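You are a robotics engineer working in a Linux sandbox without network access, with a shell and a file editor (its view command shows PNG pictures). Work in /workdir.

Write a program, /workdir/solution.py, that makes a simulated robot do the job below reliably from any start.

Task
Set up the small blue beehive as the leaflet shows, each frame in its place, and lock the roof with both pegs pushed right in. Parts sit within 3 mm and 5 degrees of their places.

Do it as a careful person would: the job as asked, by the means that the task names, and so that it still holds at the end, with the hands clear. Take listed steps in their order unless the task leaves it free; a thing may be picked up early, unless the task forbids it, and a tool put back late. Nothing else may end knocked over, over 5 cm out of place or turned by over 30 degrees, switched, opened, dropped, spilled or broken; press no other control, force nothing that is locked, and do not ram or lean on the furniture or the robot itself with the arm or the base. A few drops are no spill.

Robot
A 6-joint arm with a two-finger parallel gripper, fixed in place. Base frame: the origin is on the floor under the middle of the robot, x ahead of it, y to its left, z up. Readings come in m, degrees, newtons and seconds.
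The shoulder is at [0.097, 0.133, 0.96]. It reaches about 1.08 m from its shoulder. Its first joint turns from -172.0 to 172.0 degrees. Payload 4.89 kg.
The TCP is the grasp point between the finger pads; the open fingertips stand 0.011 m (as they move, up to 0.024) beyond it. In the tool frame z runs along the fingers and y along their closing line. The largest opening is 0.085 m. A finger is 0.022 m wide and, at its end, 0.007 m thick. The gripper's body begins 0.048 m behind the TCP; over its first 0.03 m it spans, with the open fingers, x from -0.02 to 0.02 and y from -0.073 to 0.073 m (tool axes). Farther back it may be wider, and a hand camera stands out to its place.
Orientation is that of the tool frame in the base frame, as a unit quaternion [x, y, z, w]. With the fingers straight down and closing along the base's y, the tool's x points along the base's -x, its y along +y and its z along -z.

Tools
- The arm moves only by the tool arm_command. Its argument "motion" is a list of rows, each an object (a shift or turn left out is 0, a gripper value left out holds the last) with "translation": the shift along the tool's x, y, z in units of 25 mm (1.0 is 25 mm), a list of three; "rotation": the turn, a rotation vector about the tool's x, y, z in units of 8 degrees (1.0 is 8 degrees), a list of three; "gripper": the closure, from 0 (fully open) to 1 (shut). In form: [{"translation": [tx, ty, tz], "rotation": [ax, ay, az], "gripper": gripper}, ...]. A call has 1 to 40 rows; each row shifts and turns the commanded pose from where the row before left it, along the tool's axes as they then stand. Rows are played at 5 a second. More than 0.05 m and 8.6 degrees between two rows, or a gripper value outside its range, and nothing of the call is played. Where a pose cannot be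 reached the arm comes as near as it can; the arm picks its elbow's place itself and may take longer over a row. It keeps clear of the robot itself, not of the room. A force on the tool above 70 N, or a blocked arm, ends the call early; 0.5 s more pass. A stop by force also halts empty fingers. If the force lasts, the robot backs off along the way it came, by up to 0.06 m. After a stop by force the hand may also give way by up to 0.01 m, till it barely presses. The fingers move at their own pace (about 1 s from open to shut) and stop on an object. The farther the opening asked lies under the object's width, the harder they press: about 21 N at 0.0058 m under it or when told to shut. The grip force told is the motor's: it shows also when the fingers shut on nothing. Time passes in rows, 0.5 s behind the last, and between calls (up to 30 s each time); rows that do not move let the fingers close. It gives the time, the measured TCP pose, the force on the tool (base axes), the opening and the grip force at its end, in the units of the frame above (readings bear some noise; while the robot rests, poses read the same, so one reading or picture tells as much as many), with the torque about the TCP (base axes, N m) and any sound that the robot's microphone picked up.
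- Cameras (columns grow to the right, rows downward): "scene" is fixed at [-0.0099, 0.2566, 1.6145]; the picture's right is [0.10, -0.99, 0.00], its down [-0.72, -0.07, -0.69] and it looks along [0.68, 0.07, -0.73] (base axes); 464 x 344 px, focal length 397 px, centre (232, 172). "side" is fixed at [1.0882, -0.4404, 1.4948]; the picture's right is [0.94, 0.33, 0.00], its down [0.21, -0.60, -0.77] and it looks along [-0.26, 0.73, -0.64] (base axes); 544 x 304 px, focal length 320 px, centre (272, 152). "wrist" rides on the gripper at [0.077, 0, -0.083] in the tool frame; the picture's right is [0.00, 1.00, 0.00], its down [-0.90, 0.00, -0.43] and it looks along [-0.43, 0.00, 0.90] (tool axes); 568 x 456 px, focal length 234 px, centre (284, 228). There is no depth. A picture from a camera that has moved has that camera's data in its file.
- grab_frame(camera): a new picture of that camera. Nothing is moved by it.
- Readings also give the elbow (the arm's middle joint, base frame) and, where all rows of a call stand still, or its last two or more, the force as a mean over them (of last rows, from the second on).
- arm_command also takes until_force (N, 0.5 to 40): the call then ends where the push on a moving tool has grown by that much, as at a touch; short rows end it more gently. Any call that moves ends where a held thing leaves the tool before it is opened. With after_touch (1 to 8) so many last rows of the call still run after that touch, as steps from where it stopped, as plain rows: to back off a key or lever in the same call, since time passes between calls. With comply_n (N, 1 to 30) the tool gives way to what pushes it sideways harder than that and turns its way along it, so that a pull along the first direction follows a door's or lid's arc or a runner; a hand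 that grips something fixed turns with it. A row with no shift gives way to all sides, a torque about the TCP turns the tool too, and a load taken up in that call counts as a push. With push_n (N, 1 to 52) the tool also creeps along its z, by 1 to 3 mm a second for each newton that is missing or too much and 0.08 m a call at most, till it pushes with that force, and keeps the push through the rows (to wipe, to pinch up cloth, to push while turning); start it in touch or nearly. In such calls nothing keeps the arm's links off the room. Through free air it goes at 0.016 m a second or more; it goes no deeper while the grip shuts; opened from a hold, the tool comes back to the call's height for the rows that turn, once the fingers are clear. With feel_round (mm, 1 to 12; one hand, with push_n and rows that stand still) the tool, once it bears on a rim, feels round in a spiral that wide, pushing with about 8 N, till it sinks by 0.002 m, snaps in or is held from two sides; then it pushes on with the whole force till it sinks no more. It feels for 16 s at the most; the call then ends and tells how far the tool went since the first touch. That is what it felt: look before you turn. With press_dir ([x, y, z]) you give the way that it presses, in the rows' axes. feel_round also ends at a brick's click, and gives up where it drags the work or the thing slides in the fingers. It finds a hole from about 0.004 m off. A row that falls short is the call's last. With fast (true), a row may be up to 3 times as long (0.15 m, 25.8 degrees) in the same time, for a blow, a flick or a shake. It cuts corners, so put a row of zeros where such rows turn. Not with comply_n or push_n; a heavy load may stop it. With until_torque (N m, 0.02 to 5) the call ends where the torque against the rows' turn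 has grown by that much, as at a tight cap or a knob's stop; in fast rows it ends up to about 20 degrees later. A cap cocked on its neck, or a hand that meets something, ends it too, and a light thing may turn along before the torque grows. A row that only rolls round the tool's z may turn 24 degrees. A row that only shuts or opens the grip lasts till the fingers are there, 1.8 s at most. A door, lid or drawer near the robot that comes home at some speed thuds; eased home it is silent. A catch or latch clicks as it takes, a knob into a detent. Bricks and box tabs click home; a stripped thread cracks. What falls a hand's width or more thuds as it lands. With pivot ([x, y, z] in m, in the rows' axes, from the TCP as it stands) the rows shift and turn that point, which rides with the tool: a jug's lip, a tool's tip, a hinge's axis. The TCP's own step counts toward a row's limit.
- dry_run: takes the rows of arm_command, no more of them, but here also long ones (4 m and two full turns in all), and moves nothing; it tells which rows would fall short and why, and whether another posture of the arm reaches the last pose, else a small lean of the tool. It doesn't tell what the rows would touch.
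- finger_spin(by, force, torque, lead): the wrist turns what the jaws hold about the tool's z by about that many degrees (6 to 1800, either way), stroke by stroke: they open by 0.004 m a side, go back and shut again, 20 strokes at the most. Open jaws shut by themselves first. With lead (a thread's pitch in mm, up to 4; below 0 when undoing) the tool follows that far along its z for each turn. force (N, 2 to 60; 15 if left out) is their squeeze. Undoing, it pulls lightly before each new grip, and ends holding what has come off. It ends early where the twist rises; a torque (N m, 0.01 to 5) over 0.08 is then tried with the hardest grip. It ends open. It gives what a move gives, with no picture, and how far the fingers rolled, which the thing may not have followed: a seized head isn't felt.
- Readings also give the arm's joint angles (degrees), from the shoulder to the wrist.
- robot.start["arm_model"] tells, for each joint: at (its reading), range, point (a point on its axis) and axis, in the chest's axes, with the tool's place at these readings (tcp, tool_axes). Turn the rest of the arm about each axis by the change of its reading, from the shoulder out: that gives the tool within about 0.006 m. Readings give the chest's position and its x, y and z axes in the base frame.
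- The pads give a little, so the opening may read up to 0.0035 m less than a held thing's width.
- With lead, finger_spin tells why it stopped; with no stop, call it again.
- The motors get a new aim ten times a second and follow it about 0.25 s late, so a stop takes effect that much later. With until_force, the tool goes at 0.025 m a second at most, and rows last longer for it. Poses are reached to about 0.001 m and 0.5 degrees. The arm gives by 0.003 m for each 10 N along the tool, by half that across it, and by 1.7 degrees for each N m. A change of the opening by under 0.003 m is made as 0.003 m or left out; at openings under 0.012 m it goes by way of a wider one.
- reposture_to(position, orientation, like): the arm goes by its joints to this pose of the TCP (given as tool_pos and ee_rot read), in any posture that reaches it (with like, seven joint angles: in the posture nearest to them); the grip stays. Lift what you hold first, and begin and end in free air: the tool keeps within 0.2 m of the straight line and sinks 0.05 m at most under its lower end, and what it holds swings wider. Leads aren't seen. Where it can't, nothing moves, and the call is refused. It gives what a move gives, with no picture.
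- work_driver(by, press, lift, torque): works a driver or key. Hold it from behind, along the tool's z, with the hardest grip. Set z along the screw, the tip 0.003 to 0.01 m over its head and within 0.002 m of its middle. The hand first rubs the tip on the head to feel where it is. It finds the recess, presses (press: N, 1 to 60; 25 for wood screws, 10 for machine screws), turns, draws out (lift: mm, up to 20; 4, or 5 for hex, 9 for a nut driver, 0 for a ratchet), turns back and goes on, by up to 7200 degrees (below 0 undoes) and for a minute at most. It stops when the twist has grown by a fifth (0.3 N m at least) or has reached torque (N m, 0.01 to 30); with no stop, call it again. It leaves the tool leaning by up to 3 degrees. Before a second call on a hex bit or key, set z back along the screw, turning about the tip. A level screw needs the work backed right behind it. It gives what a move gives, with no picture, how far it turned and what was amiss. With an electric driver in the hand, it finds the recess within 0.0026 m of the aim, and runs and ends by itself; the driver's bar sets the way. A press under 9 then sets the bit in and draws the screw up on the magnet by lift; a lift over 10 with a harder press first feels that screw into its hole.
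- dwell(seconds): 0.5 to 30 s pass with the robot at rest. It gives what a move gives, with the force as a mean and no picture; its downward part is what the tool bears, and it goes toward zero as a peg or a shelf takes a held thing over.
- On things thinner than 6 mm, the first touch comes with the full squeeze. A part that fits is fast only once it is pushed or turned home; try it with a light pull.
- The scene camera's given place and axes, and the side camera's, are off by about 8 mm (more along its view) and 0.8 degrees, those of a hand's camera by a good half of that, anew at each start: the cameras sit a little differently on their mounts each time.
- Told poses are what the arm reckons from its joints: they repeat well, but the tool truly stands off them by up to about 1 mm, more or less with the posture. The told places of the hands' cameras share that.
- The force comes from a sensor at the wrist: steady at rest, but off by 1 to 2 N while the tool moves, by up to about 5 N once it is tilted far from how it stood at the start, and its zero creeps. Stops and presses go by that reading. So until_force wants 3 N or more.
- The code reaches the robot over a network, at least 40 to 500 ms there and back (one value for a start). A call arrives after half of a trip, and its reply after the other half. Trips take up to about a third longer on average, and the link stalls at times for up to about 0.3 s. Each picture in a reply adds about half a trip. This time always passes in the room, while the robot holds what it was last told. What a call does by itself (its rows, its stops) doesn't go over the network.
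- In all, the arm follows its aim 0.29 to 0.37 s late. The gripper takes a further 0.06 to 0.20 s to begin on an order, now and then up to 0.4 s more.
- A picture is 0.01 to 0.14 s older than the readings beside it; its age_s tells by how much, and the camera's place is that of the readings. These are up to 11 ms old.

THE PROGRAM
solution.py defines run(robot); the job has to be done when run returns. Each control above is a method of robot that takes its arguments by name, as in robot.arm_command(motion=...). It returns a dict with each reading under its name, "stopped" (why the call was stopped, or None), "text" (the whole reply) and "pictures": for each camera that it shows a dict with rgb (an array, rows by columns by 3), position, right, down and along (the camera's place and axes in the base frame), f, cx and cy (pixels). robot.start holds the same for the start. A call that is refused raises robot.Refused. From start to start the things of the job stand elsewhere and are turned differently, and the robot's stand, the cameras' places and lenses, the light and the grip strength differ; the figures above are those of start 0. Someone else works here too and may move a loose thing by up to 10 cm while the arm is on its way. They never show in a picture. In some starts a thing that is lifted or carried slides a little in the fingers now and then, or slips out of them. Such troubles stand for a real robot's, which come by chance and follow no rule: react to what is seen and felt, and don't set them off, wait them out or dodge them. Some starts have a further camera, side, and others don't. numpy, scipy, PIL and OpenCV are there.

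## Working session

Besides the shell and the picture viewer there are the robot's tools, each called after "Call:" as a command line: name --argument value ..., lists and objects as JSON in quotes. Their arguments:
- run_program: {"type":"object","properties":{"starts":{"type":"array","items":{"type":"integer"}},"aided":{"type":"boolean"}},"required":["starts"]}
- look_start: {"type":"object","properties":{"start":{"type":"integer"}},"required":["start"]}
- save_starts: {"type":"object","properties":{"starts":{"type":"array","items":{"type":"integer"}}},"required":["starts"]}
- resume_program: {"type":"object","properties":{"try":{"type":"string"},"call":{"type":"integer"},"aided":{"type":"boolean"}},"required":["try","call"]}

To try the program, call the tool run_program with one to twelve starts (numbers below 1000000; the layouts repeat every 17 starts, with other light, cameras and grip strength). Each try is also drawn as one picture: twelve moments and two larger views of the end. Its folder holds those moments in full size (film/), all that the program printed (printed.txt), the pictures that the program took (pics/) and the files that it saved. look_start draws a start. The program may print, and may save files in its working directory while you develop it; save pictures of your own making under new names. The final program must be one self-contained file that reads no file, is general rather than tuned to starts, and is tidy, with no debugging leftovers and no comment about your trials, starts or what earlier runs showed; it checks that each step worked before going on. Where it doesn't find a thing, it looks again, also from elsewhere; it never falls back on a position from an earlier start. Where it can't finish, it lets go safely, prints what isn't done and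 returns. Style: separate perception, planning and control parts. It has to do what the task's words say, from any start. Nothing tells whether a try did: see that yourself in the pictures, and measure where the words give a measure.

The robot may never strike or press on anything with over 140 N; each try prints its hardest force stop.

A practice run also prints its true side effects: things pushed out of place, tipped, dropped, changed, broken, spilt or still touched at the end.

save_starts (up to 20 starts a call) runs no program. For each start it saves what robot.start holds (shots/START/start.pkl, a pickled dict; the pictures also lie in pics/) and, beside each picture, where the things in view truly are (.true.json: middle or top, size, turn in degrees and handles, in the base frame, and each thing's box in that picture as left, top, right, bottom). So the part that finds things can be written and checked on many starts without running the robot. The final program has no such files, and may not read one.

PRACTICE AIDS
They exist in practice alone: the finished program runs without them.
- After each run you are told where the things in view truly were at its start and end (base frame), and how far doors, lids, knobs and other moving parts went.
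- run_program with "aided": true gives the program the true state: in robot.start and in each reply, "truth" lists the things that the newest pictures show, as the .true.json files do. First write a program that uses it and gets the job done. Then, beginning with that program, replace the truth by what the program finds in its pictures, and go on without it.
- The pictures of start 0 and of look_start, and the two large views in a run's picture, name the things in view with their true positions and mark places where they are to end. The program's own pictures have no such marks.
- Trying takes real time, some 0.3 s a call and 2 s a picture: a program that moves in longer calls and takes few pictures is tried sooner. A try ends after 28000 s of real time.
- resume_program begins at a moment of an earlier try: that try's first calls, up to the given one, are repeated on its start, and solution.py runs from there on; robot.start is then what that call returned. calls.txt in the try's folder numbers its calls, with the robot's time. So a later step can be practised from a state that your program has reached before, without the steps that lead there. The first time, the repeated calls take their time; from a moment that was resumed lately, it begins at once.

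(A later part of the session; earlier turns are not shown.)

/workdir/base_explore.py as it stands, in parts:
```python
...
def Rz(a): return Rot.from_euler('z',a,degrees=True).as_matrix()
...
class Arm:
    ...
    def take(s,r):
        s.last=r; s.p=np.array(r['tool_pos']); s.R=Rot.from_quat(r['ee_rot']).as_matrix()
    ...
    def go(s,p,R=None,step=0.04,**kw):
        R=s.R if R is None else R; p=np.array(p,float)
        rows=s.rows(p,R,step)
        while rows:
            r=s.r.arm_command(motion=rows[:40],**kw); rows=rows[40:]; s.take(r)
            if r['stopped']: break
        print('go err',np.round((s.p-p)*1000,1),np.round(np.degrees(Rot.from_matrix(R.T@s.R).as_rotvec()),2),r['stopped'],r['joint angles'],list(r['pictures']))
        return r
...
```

View /workdir/v/c1.png

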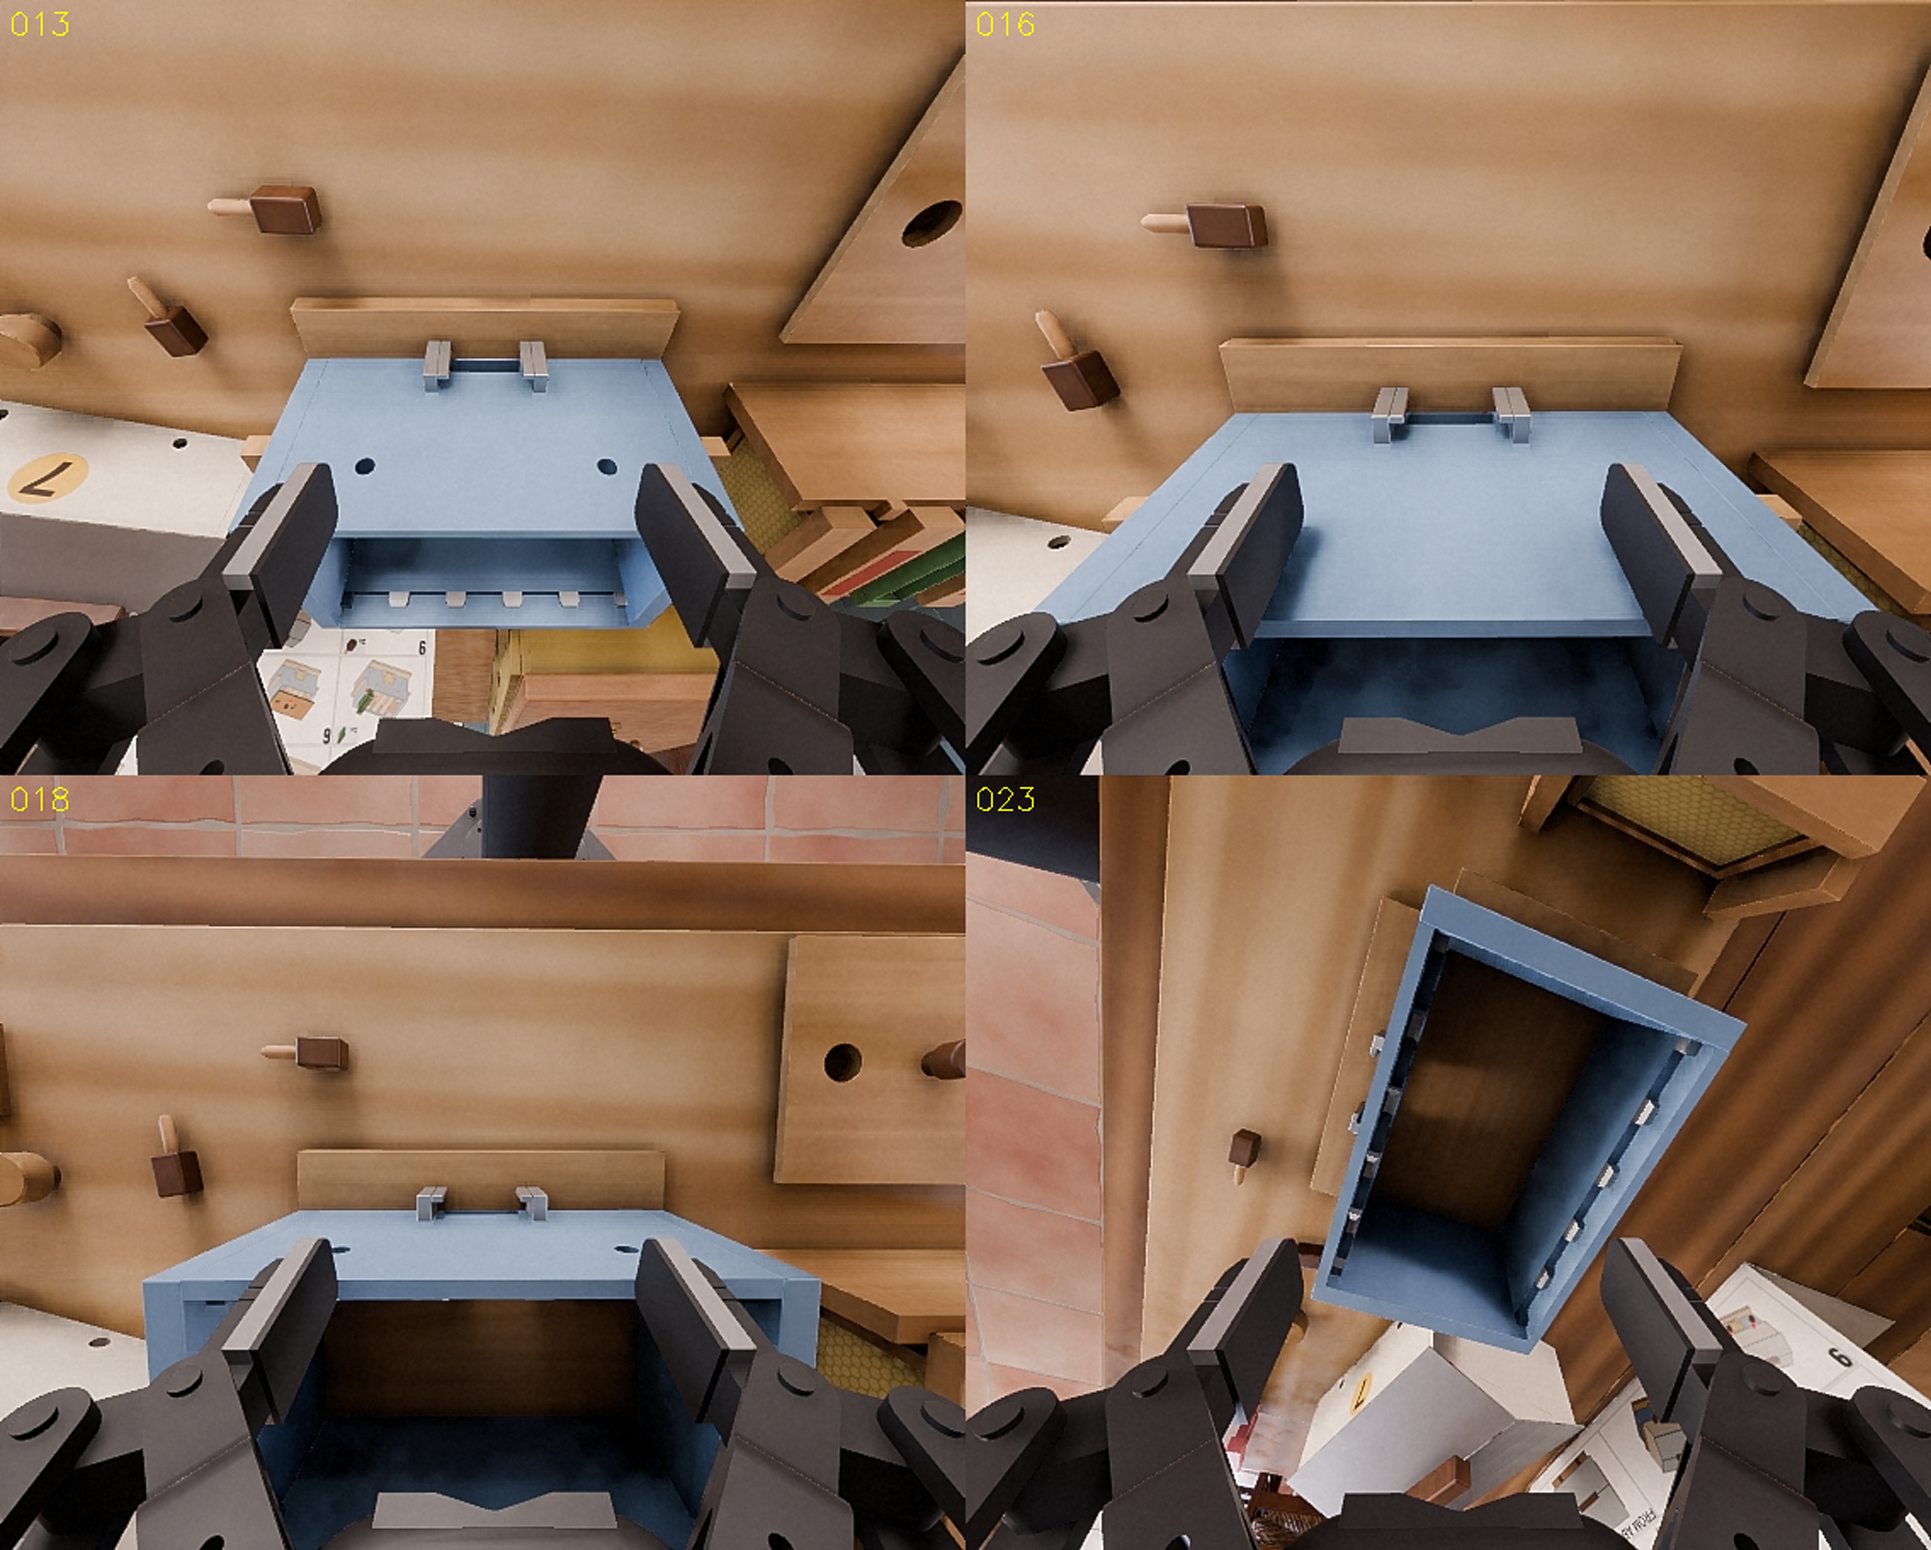

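View /workdir/v/c2.png

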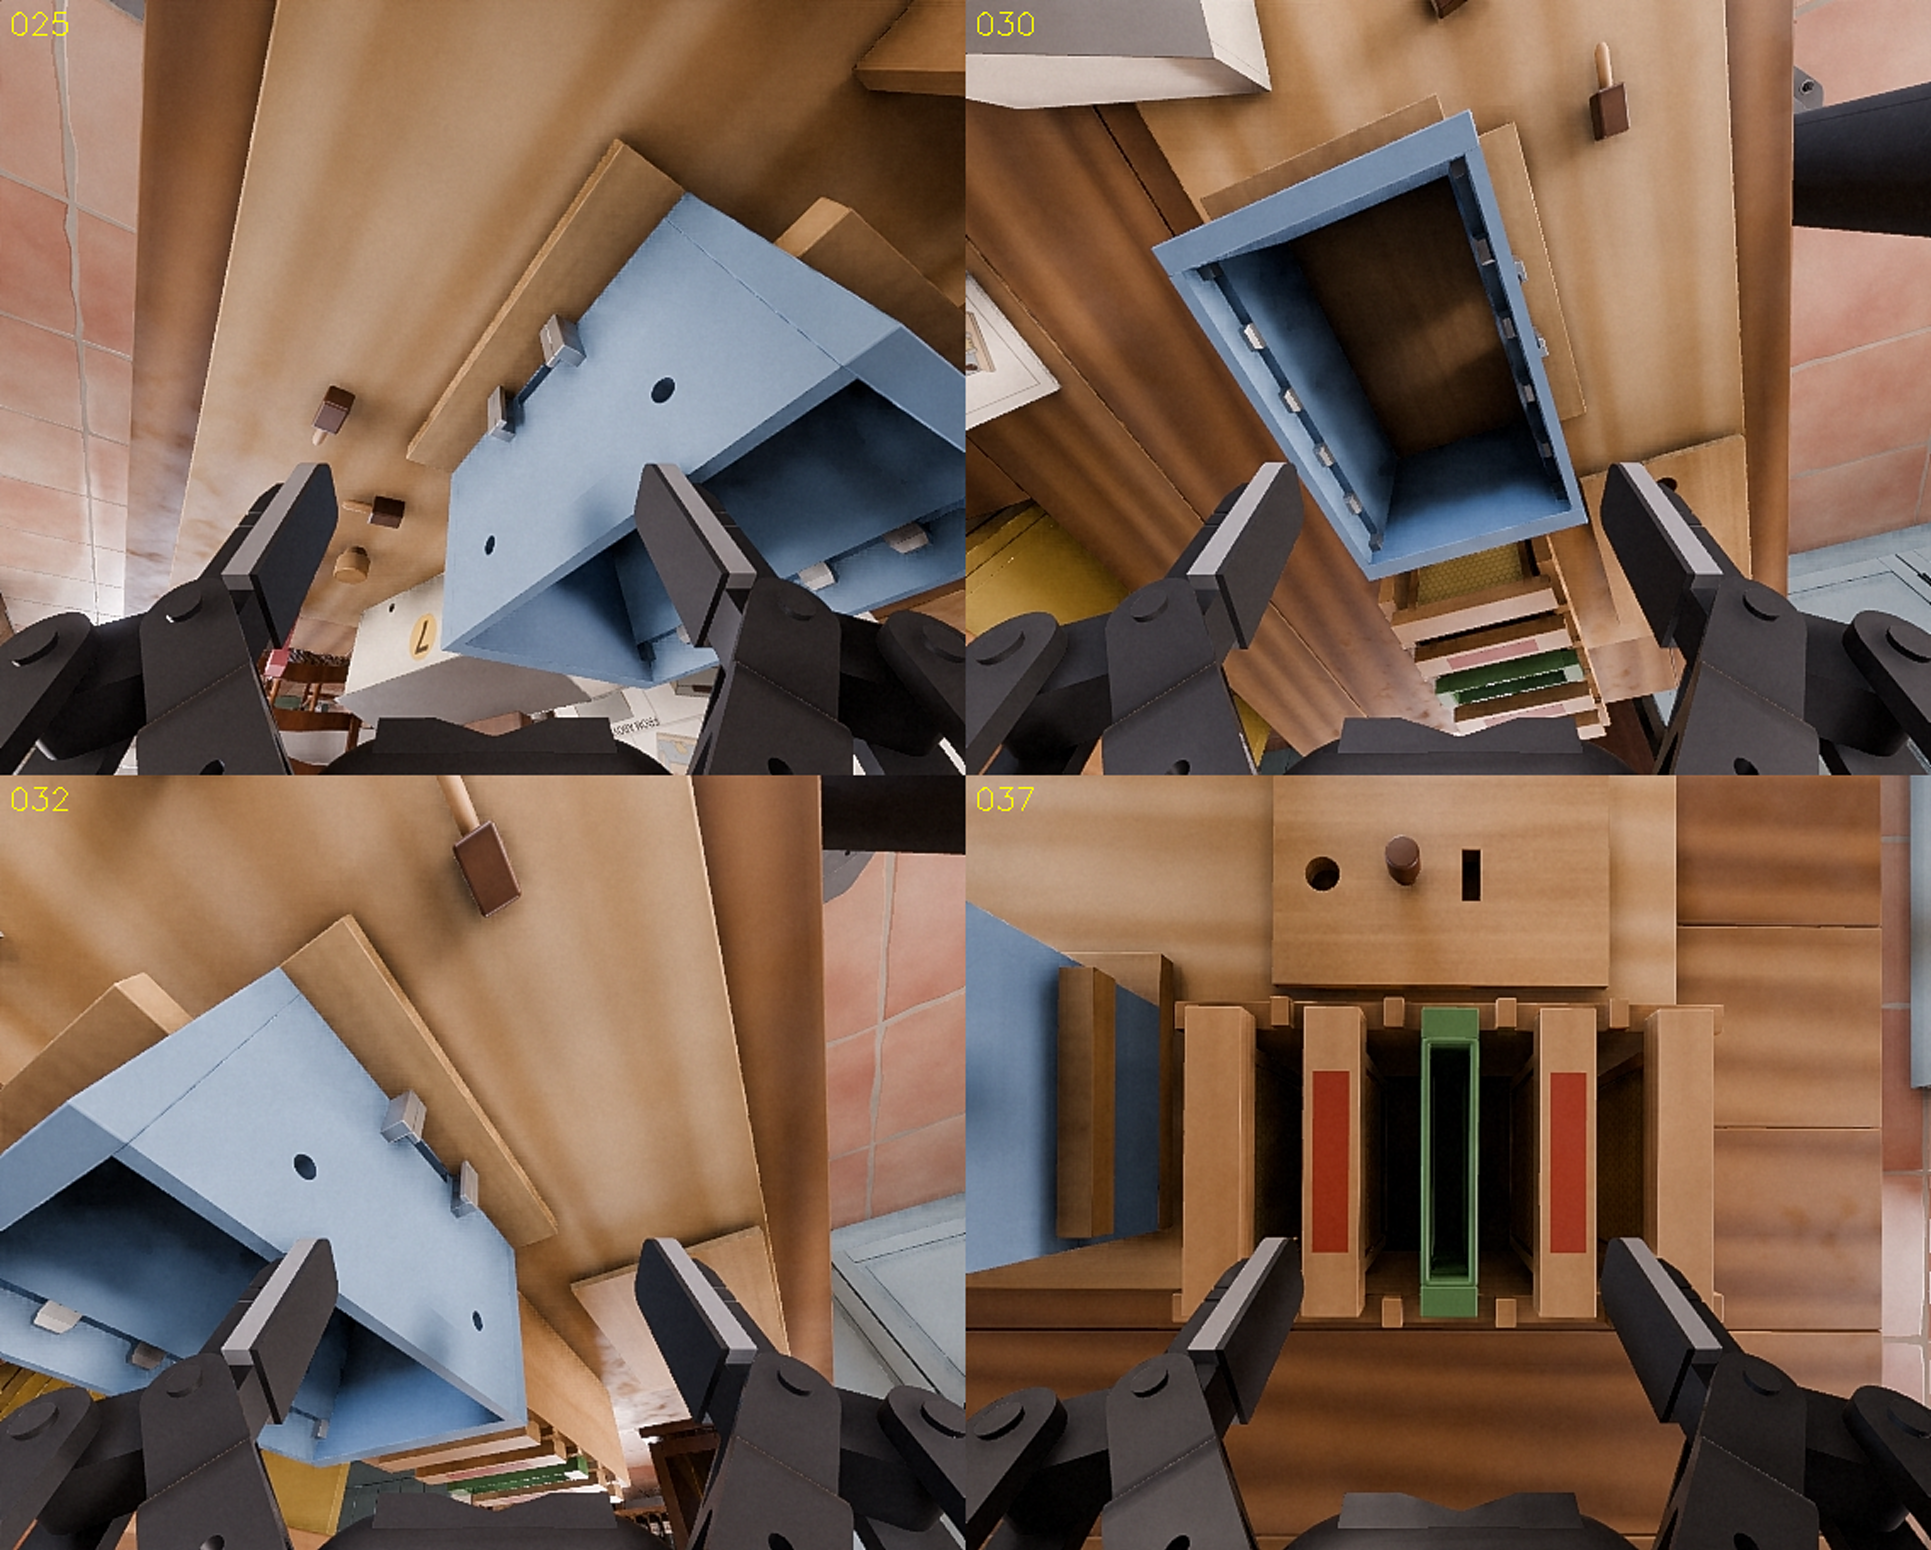

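View /workdir/v/c3.png

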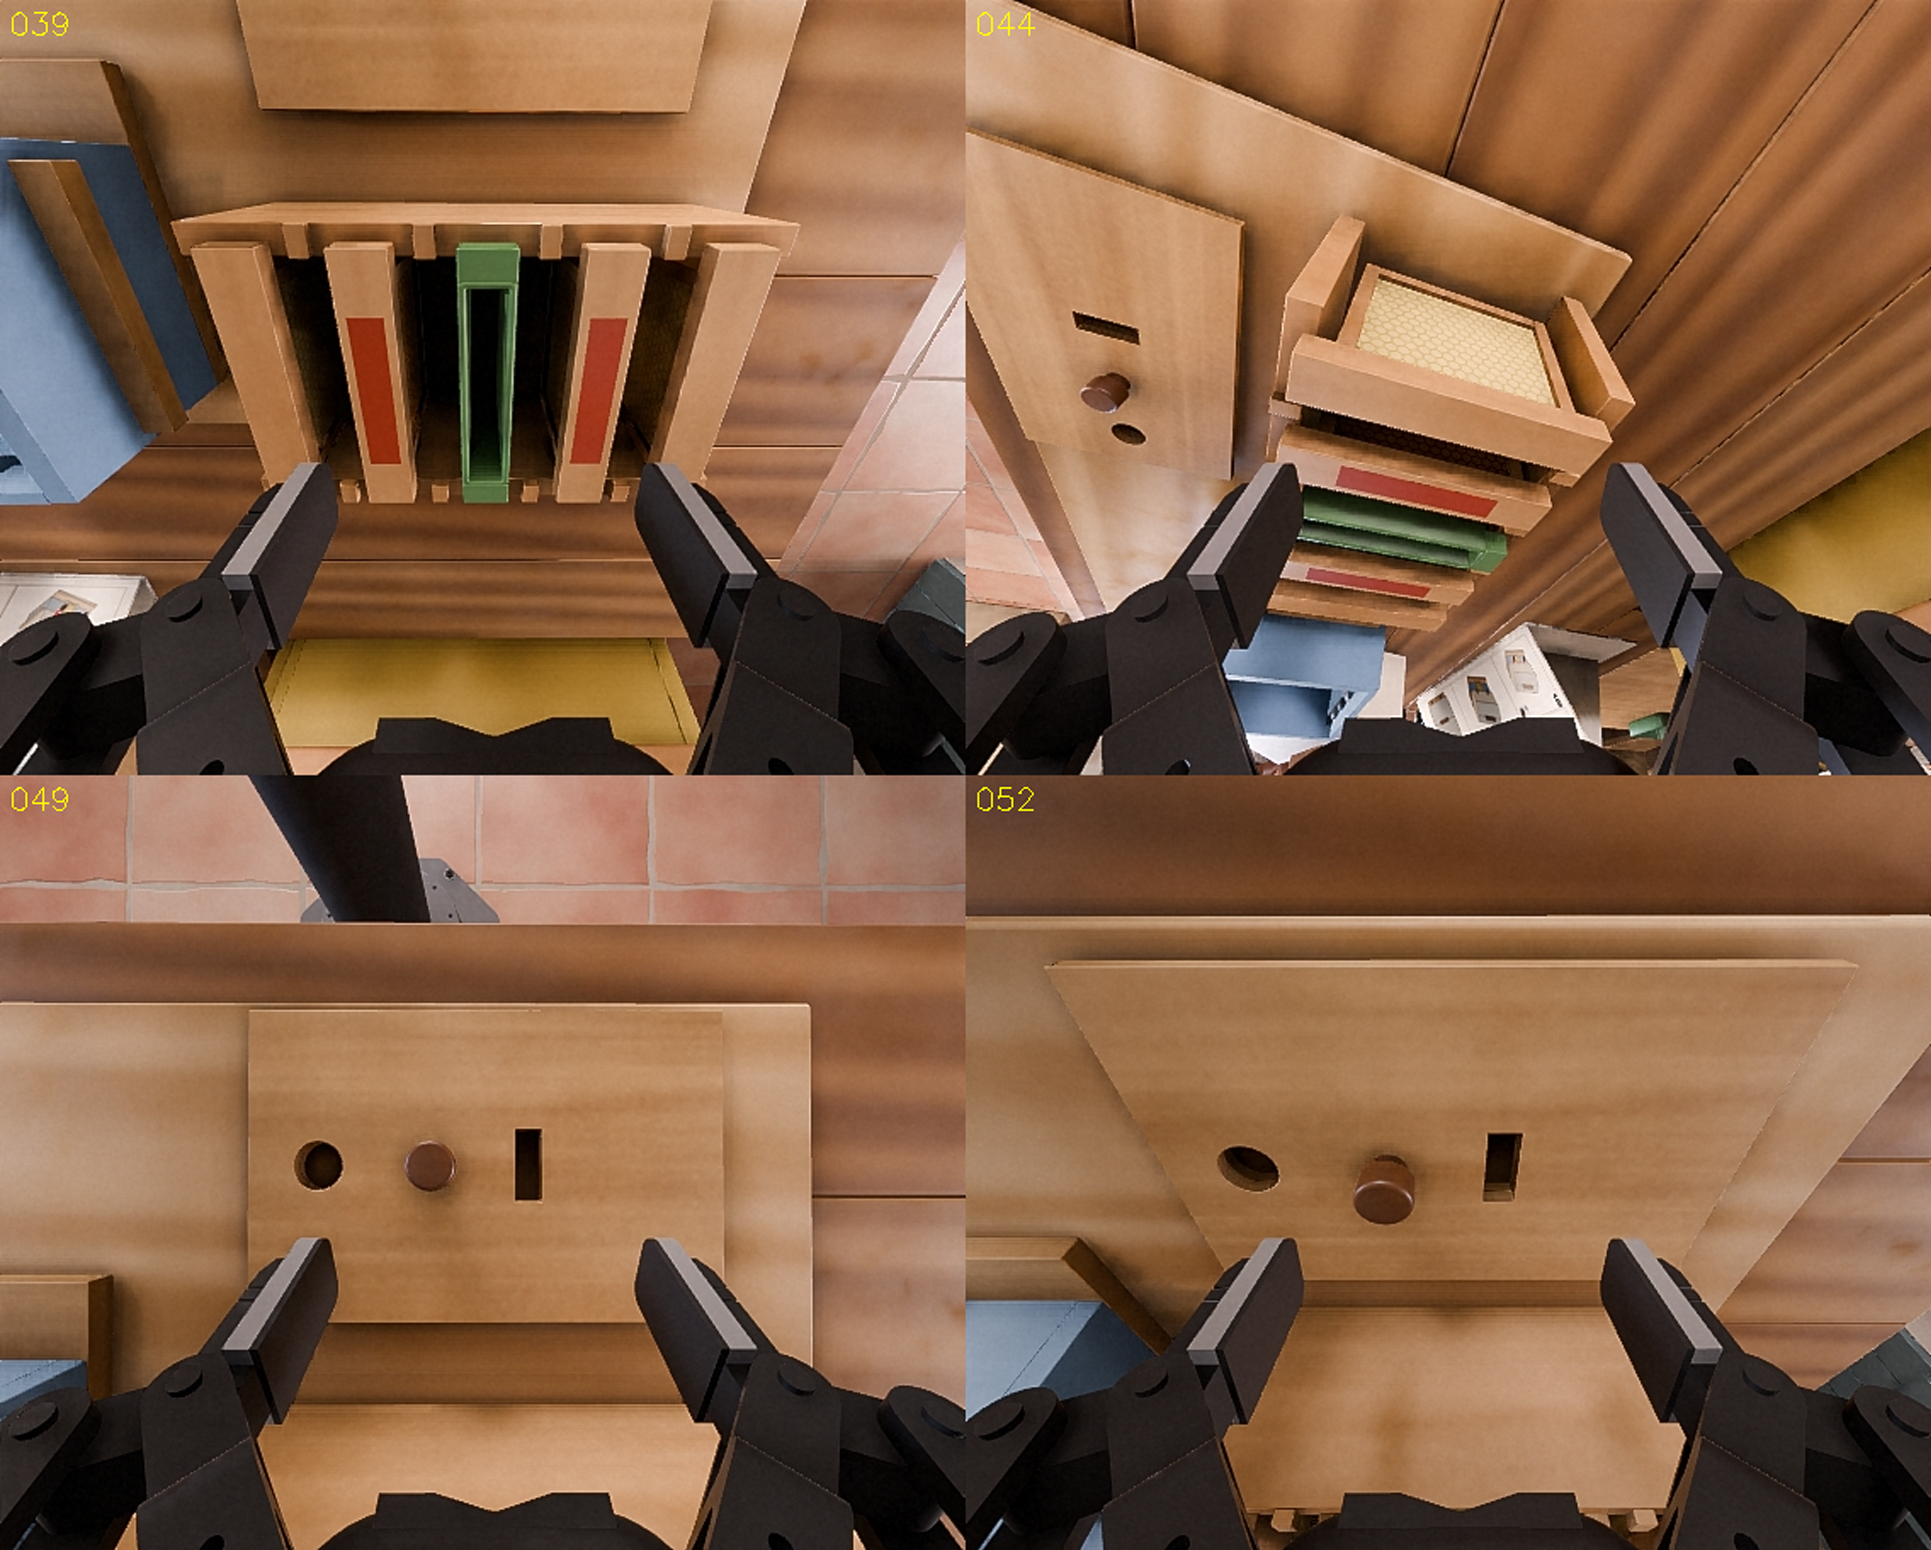

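View /workdir/v/c4.png

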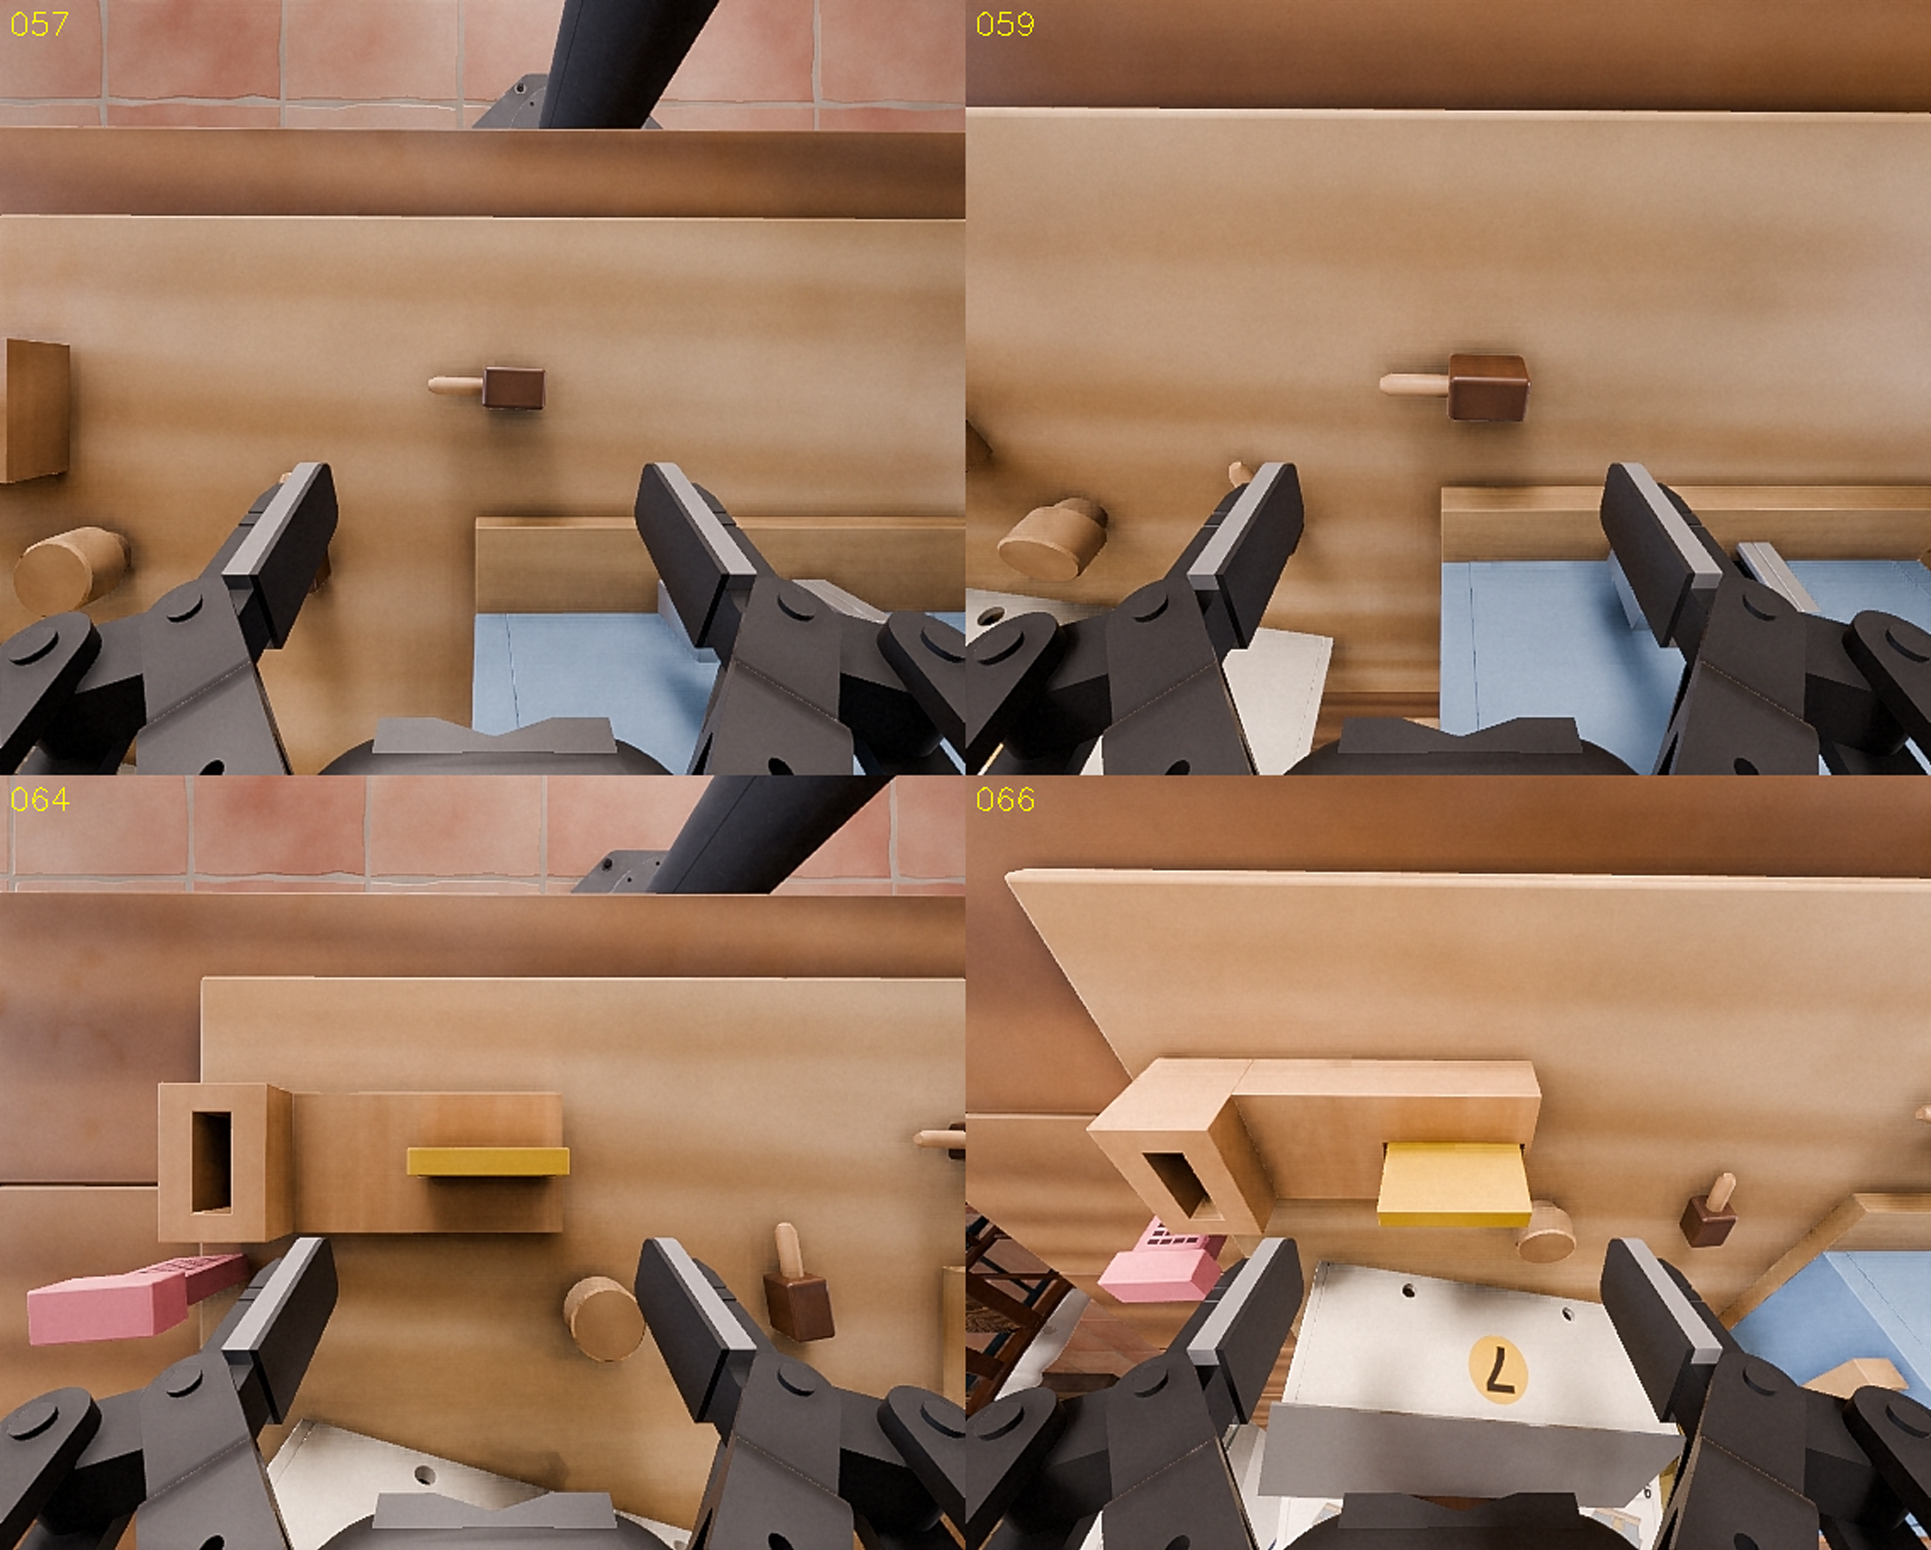

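View /workdir/v/c5.png

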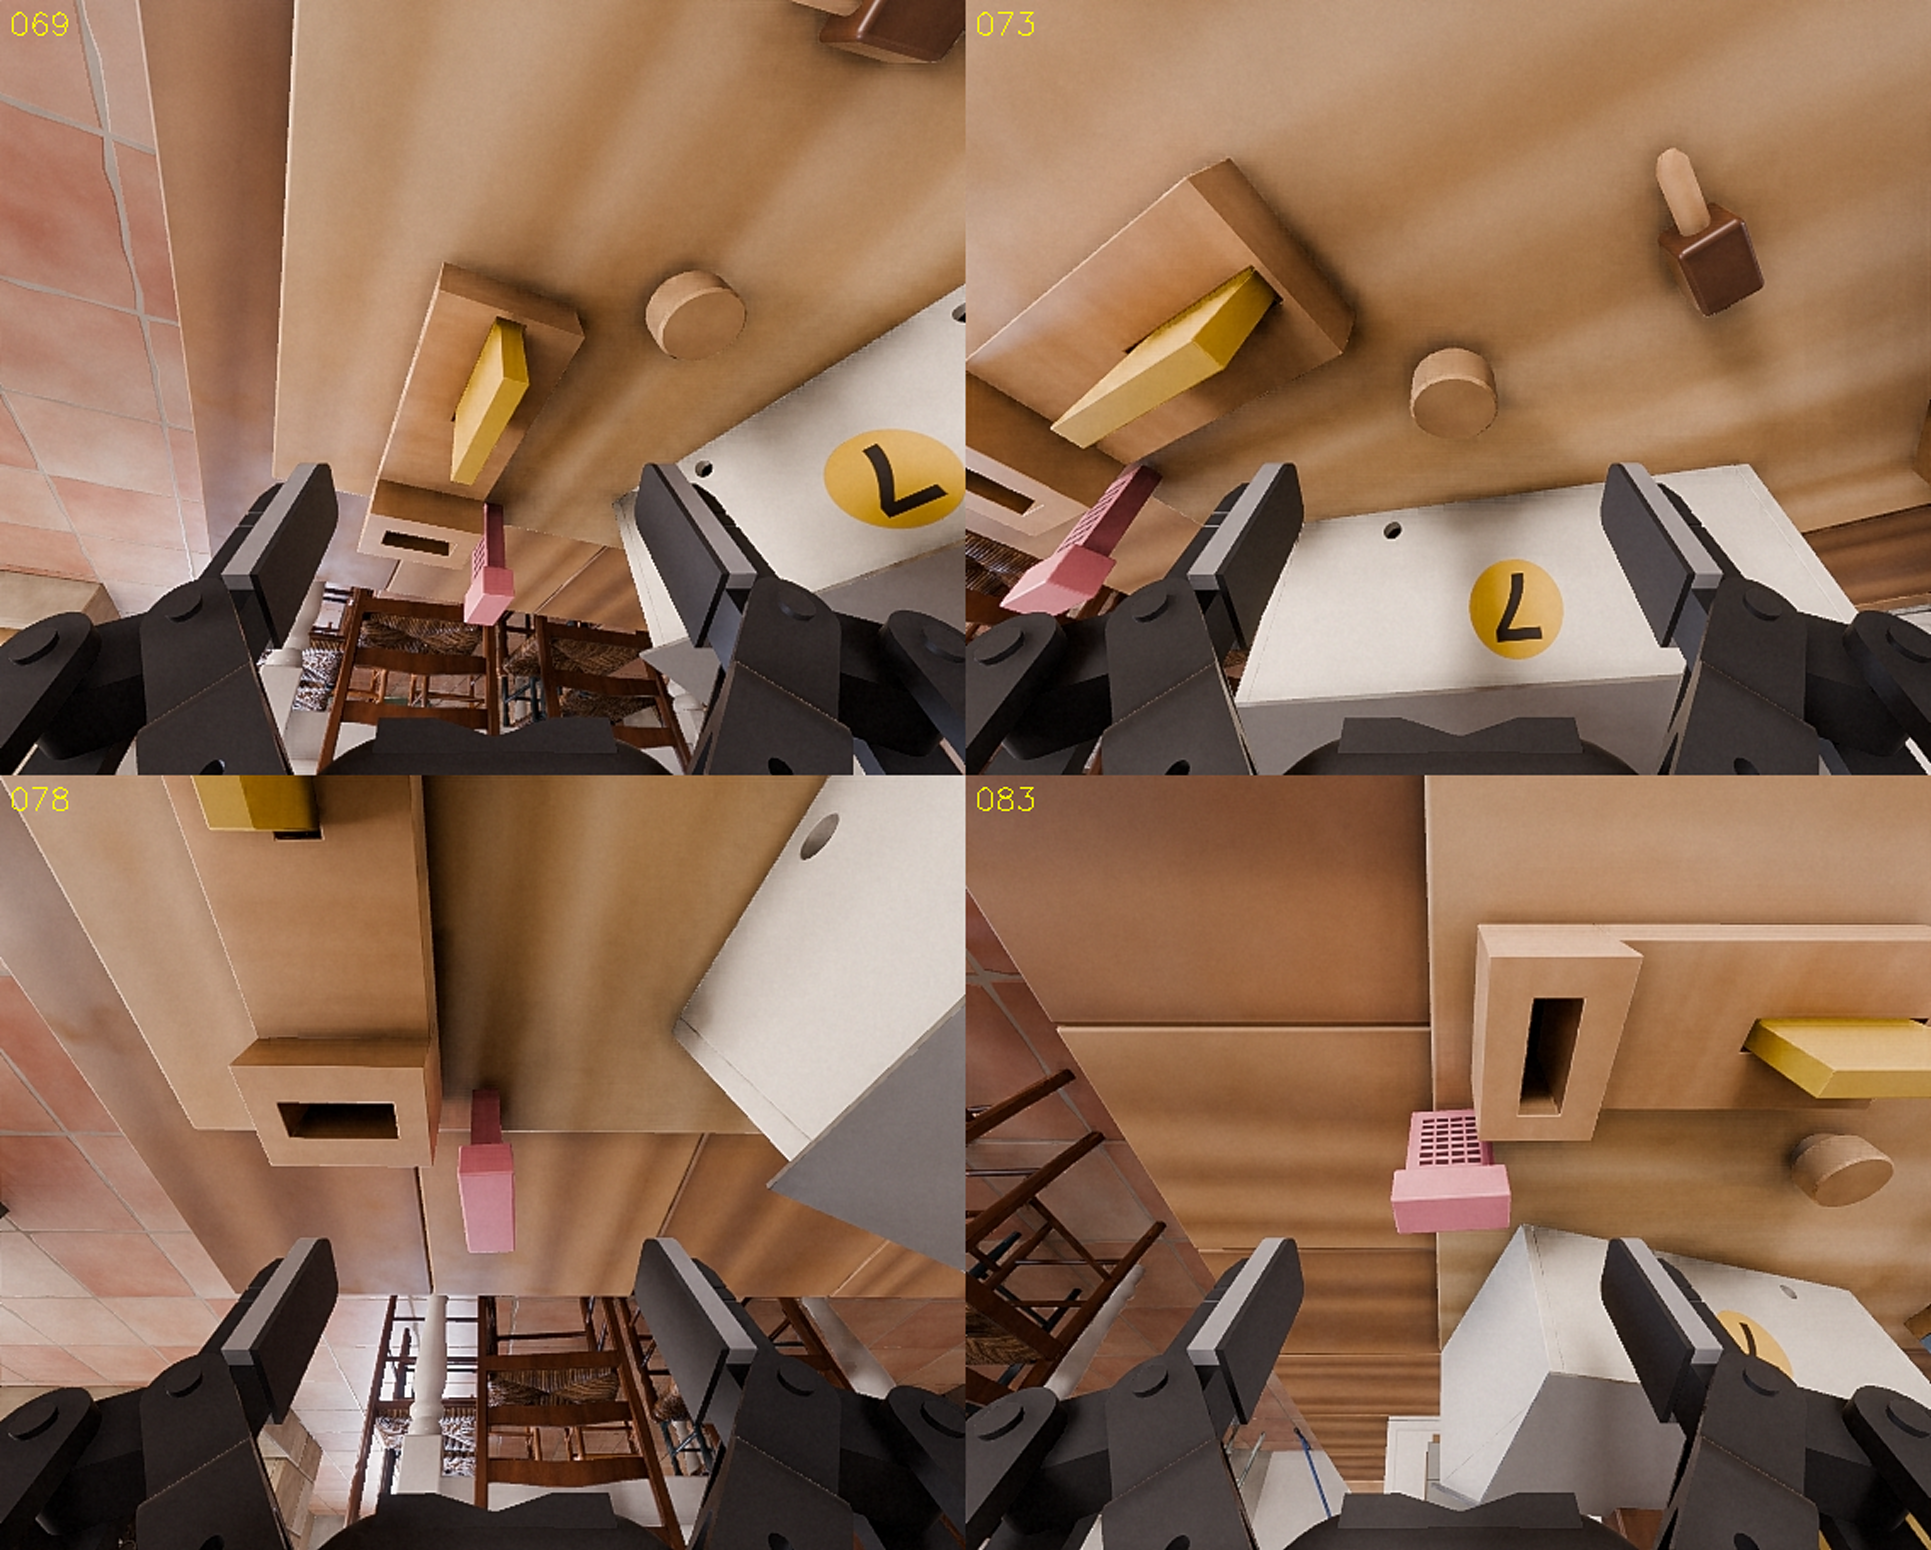

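View /workdir/v/c6.png

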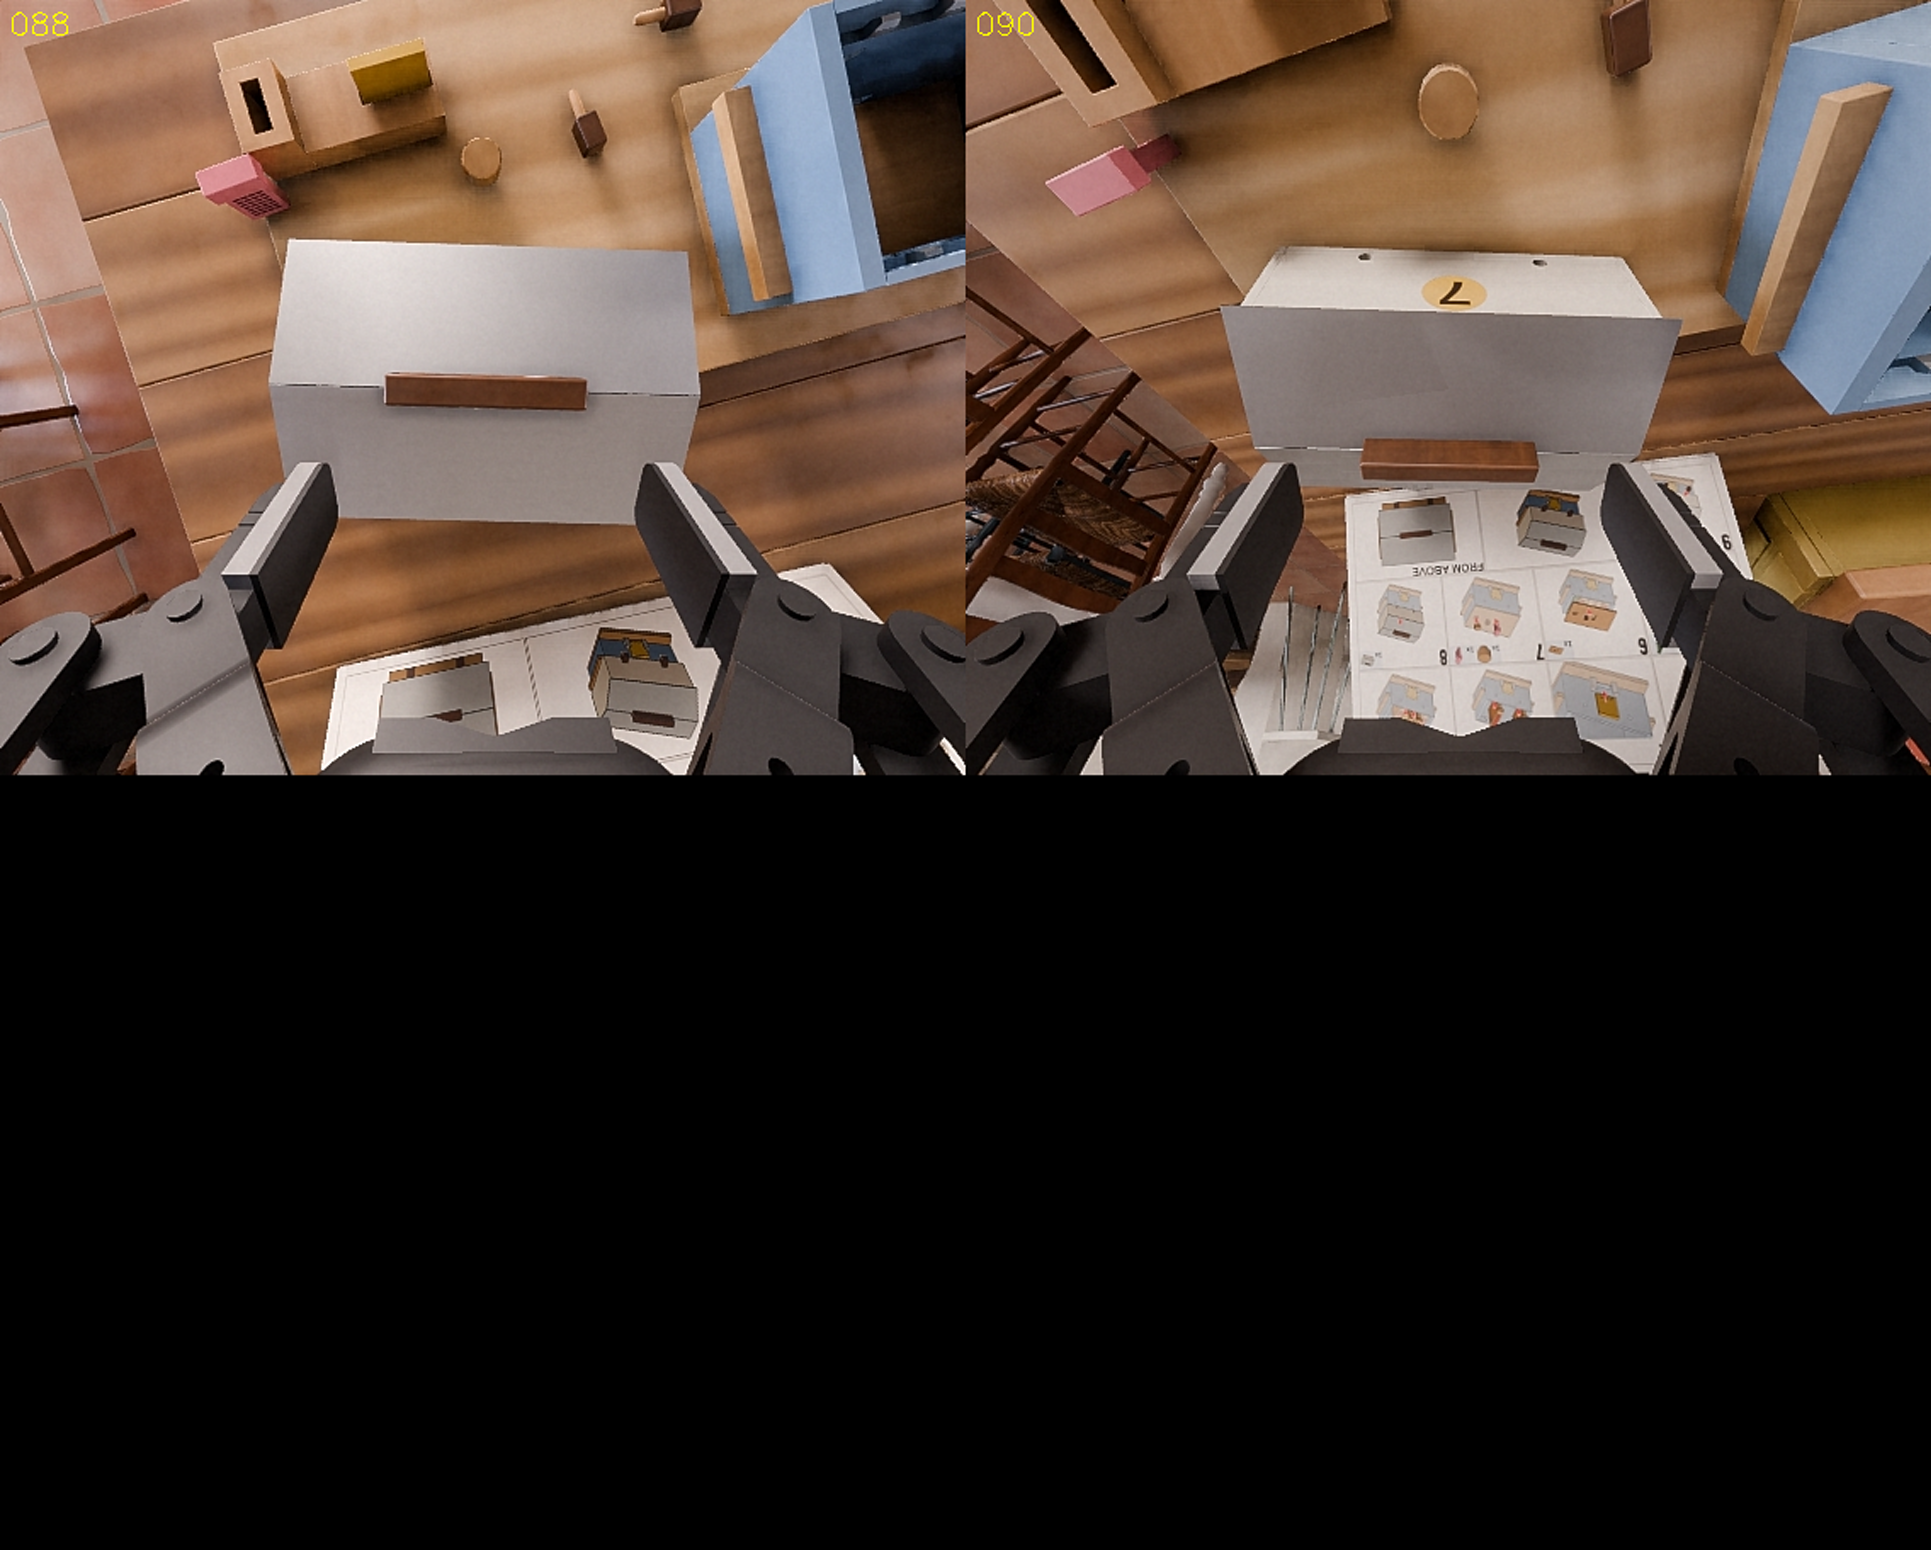

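```bash
cd /workdir; cat base_explore.py > solution.py; cat >> solution.py <<'EOF'
def run(robot):
    A=Arm(robot)
    def show(tag,r):
        print(tag,r.get('clock'),r.get('tool_pos'),r.get('ee_rot'),r.get('force'),r.get('gripper_width'),r.get('gripper_force'),r['stopped'])
    show('start',robot.start)
    row=lambda t=(0,0,0),a=(0,0,0),**k: dict(translation=list(t),rotation=list(a),**k)
    r=robot.arm_command(motion=[row((0,-1.6,0))]*5); show('y-200',r); print(r.keys()); print(r['text'])
    for i in range(2): show('dwell',robot.dwell(seconds=0.5))
    show('zero',robot.arm_command(motion=[row()]))
    show('zero',robot.arm_command(motion=[row()]*3))
    for i in range(4): show('x+0.3',robot.arm_command(motion=[row((-0.012,0,0))]))
    for i in range(4): show('y+1',robot.arm_command(motion=[row((0,0.04,0))]))
    for i in range(3): show('z-5',robot.arm_command(motion=[row((0,0,0.2))]))
    for i in range(3):
        show('y+100',robot.arm_command(motion=[row((0,1,0))]*4))
        show('y-100',robot.arm_command(motion=[row((0,-1,0))]*4))
    show('y+100z',robot.arm_command(motion=[row((0,1,0))]*4+[row()]*2))
    show('y-100z',robot.arm_command(motion=[row((0,-1,0))]*4+[row()]*2))
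    show('uf',robot.arm_command(motion=[row((0,0,0.4))]*3,until_force=4))
    show('up',robot.arm_command(motion=[row((0,0,-0.4))]*3))
    r=robot.arm_command(motion=[row((0,0,0),(0,0,3))]*3); show('roll',r)
    r=robot.arm_command(motion=[row((0,0,0),(0,0,-3))]*3); show('roll',r); A.take(r)
    d=robot.dry_run(motion=[row((-30,0,0))]); print(d)
    H=Rz(-45); O=np.array([0.483,0.363,0])
    W=lambda p:O+H@np.array(p,float)
    R=np.column_stack([H@[0,-1,0],H@[-1,0,0],[0,0,-1]])
    A.go(W([0,-0.12,1.0]),R)
    A.go(W([0,-0.14,0.83]),R)
    for g in (0,0.2,0.4,0.5,0.6,0.7,0.8,0.9,1.0,0.8,0.5,0.0):
        show(f'g{g}',robot.arm_command(motion=[row(gripper=g)]))
        if g!=0.5: p=robot.grab_frame(camera='wrist')
    print(p['text'],{k:v for k,v in p['pictures']['wrist'].items() if k!='rgb'},p['taken'])
    A.take(robot.dwell(seconds=0.5))
    A.go(W([0,-0.14,1.0]),R)
    A.go([0.05,0.42,1.2],Rz(-90+45)@R); robot.grab_frame(camera='scene')
    A.go([0.05,0.42,1.2],Rz(45)@R); robot.grab_frame(camera='scene')
EOF
```

```text
(no output)
```

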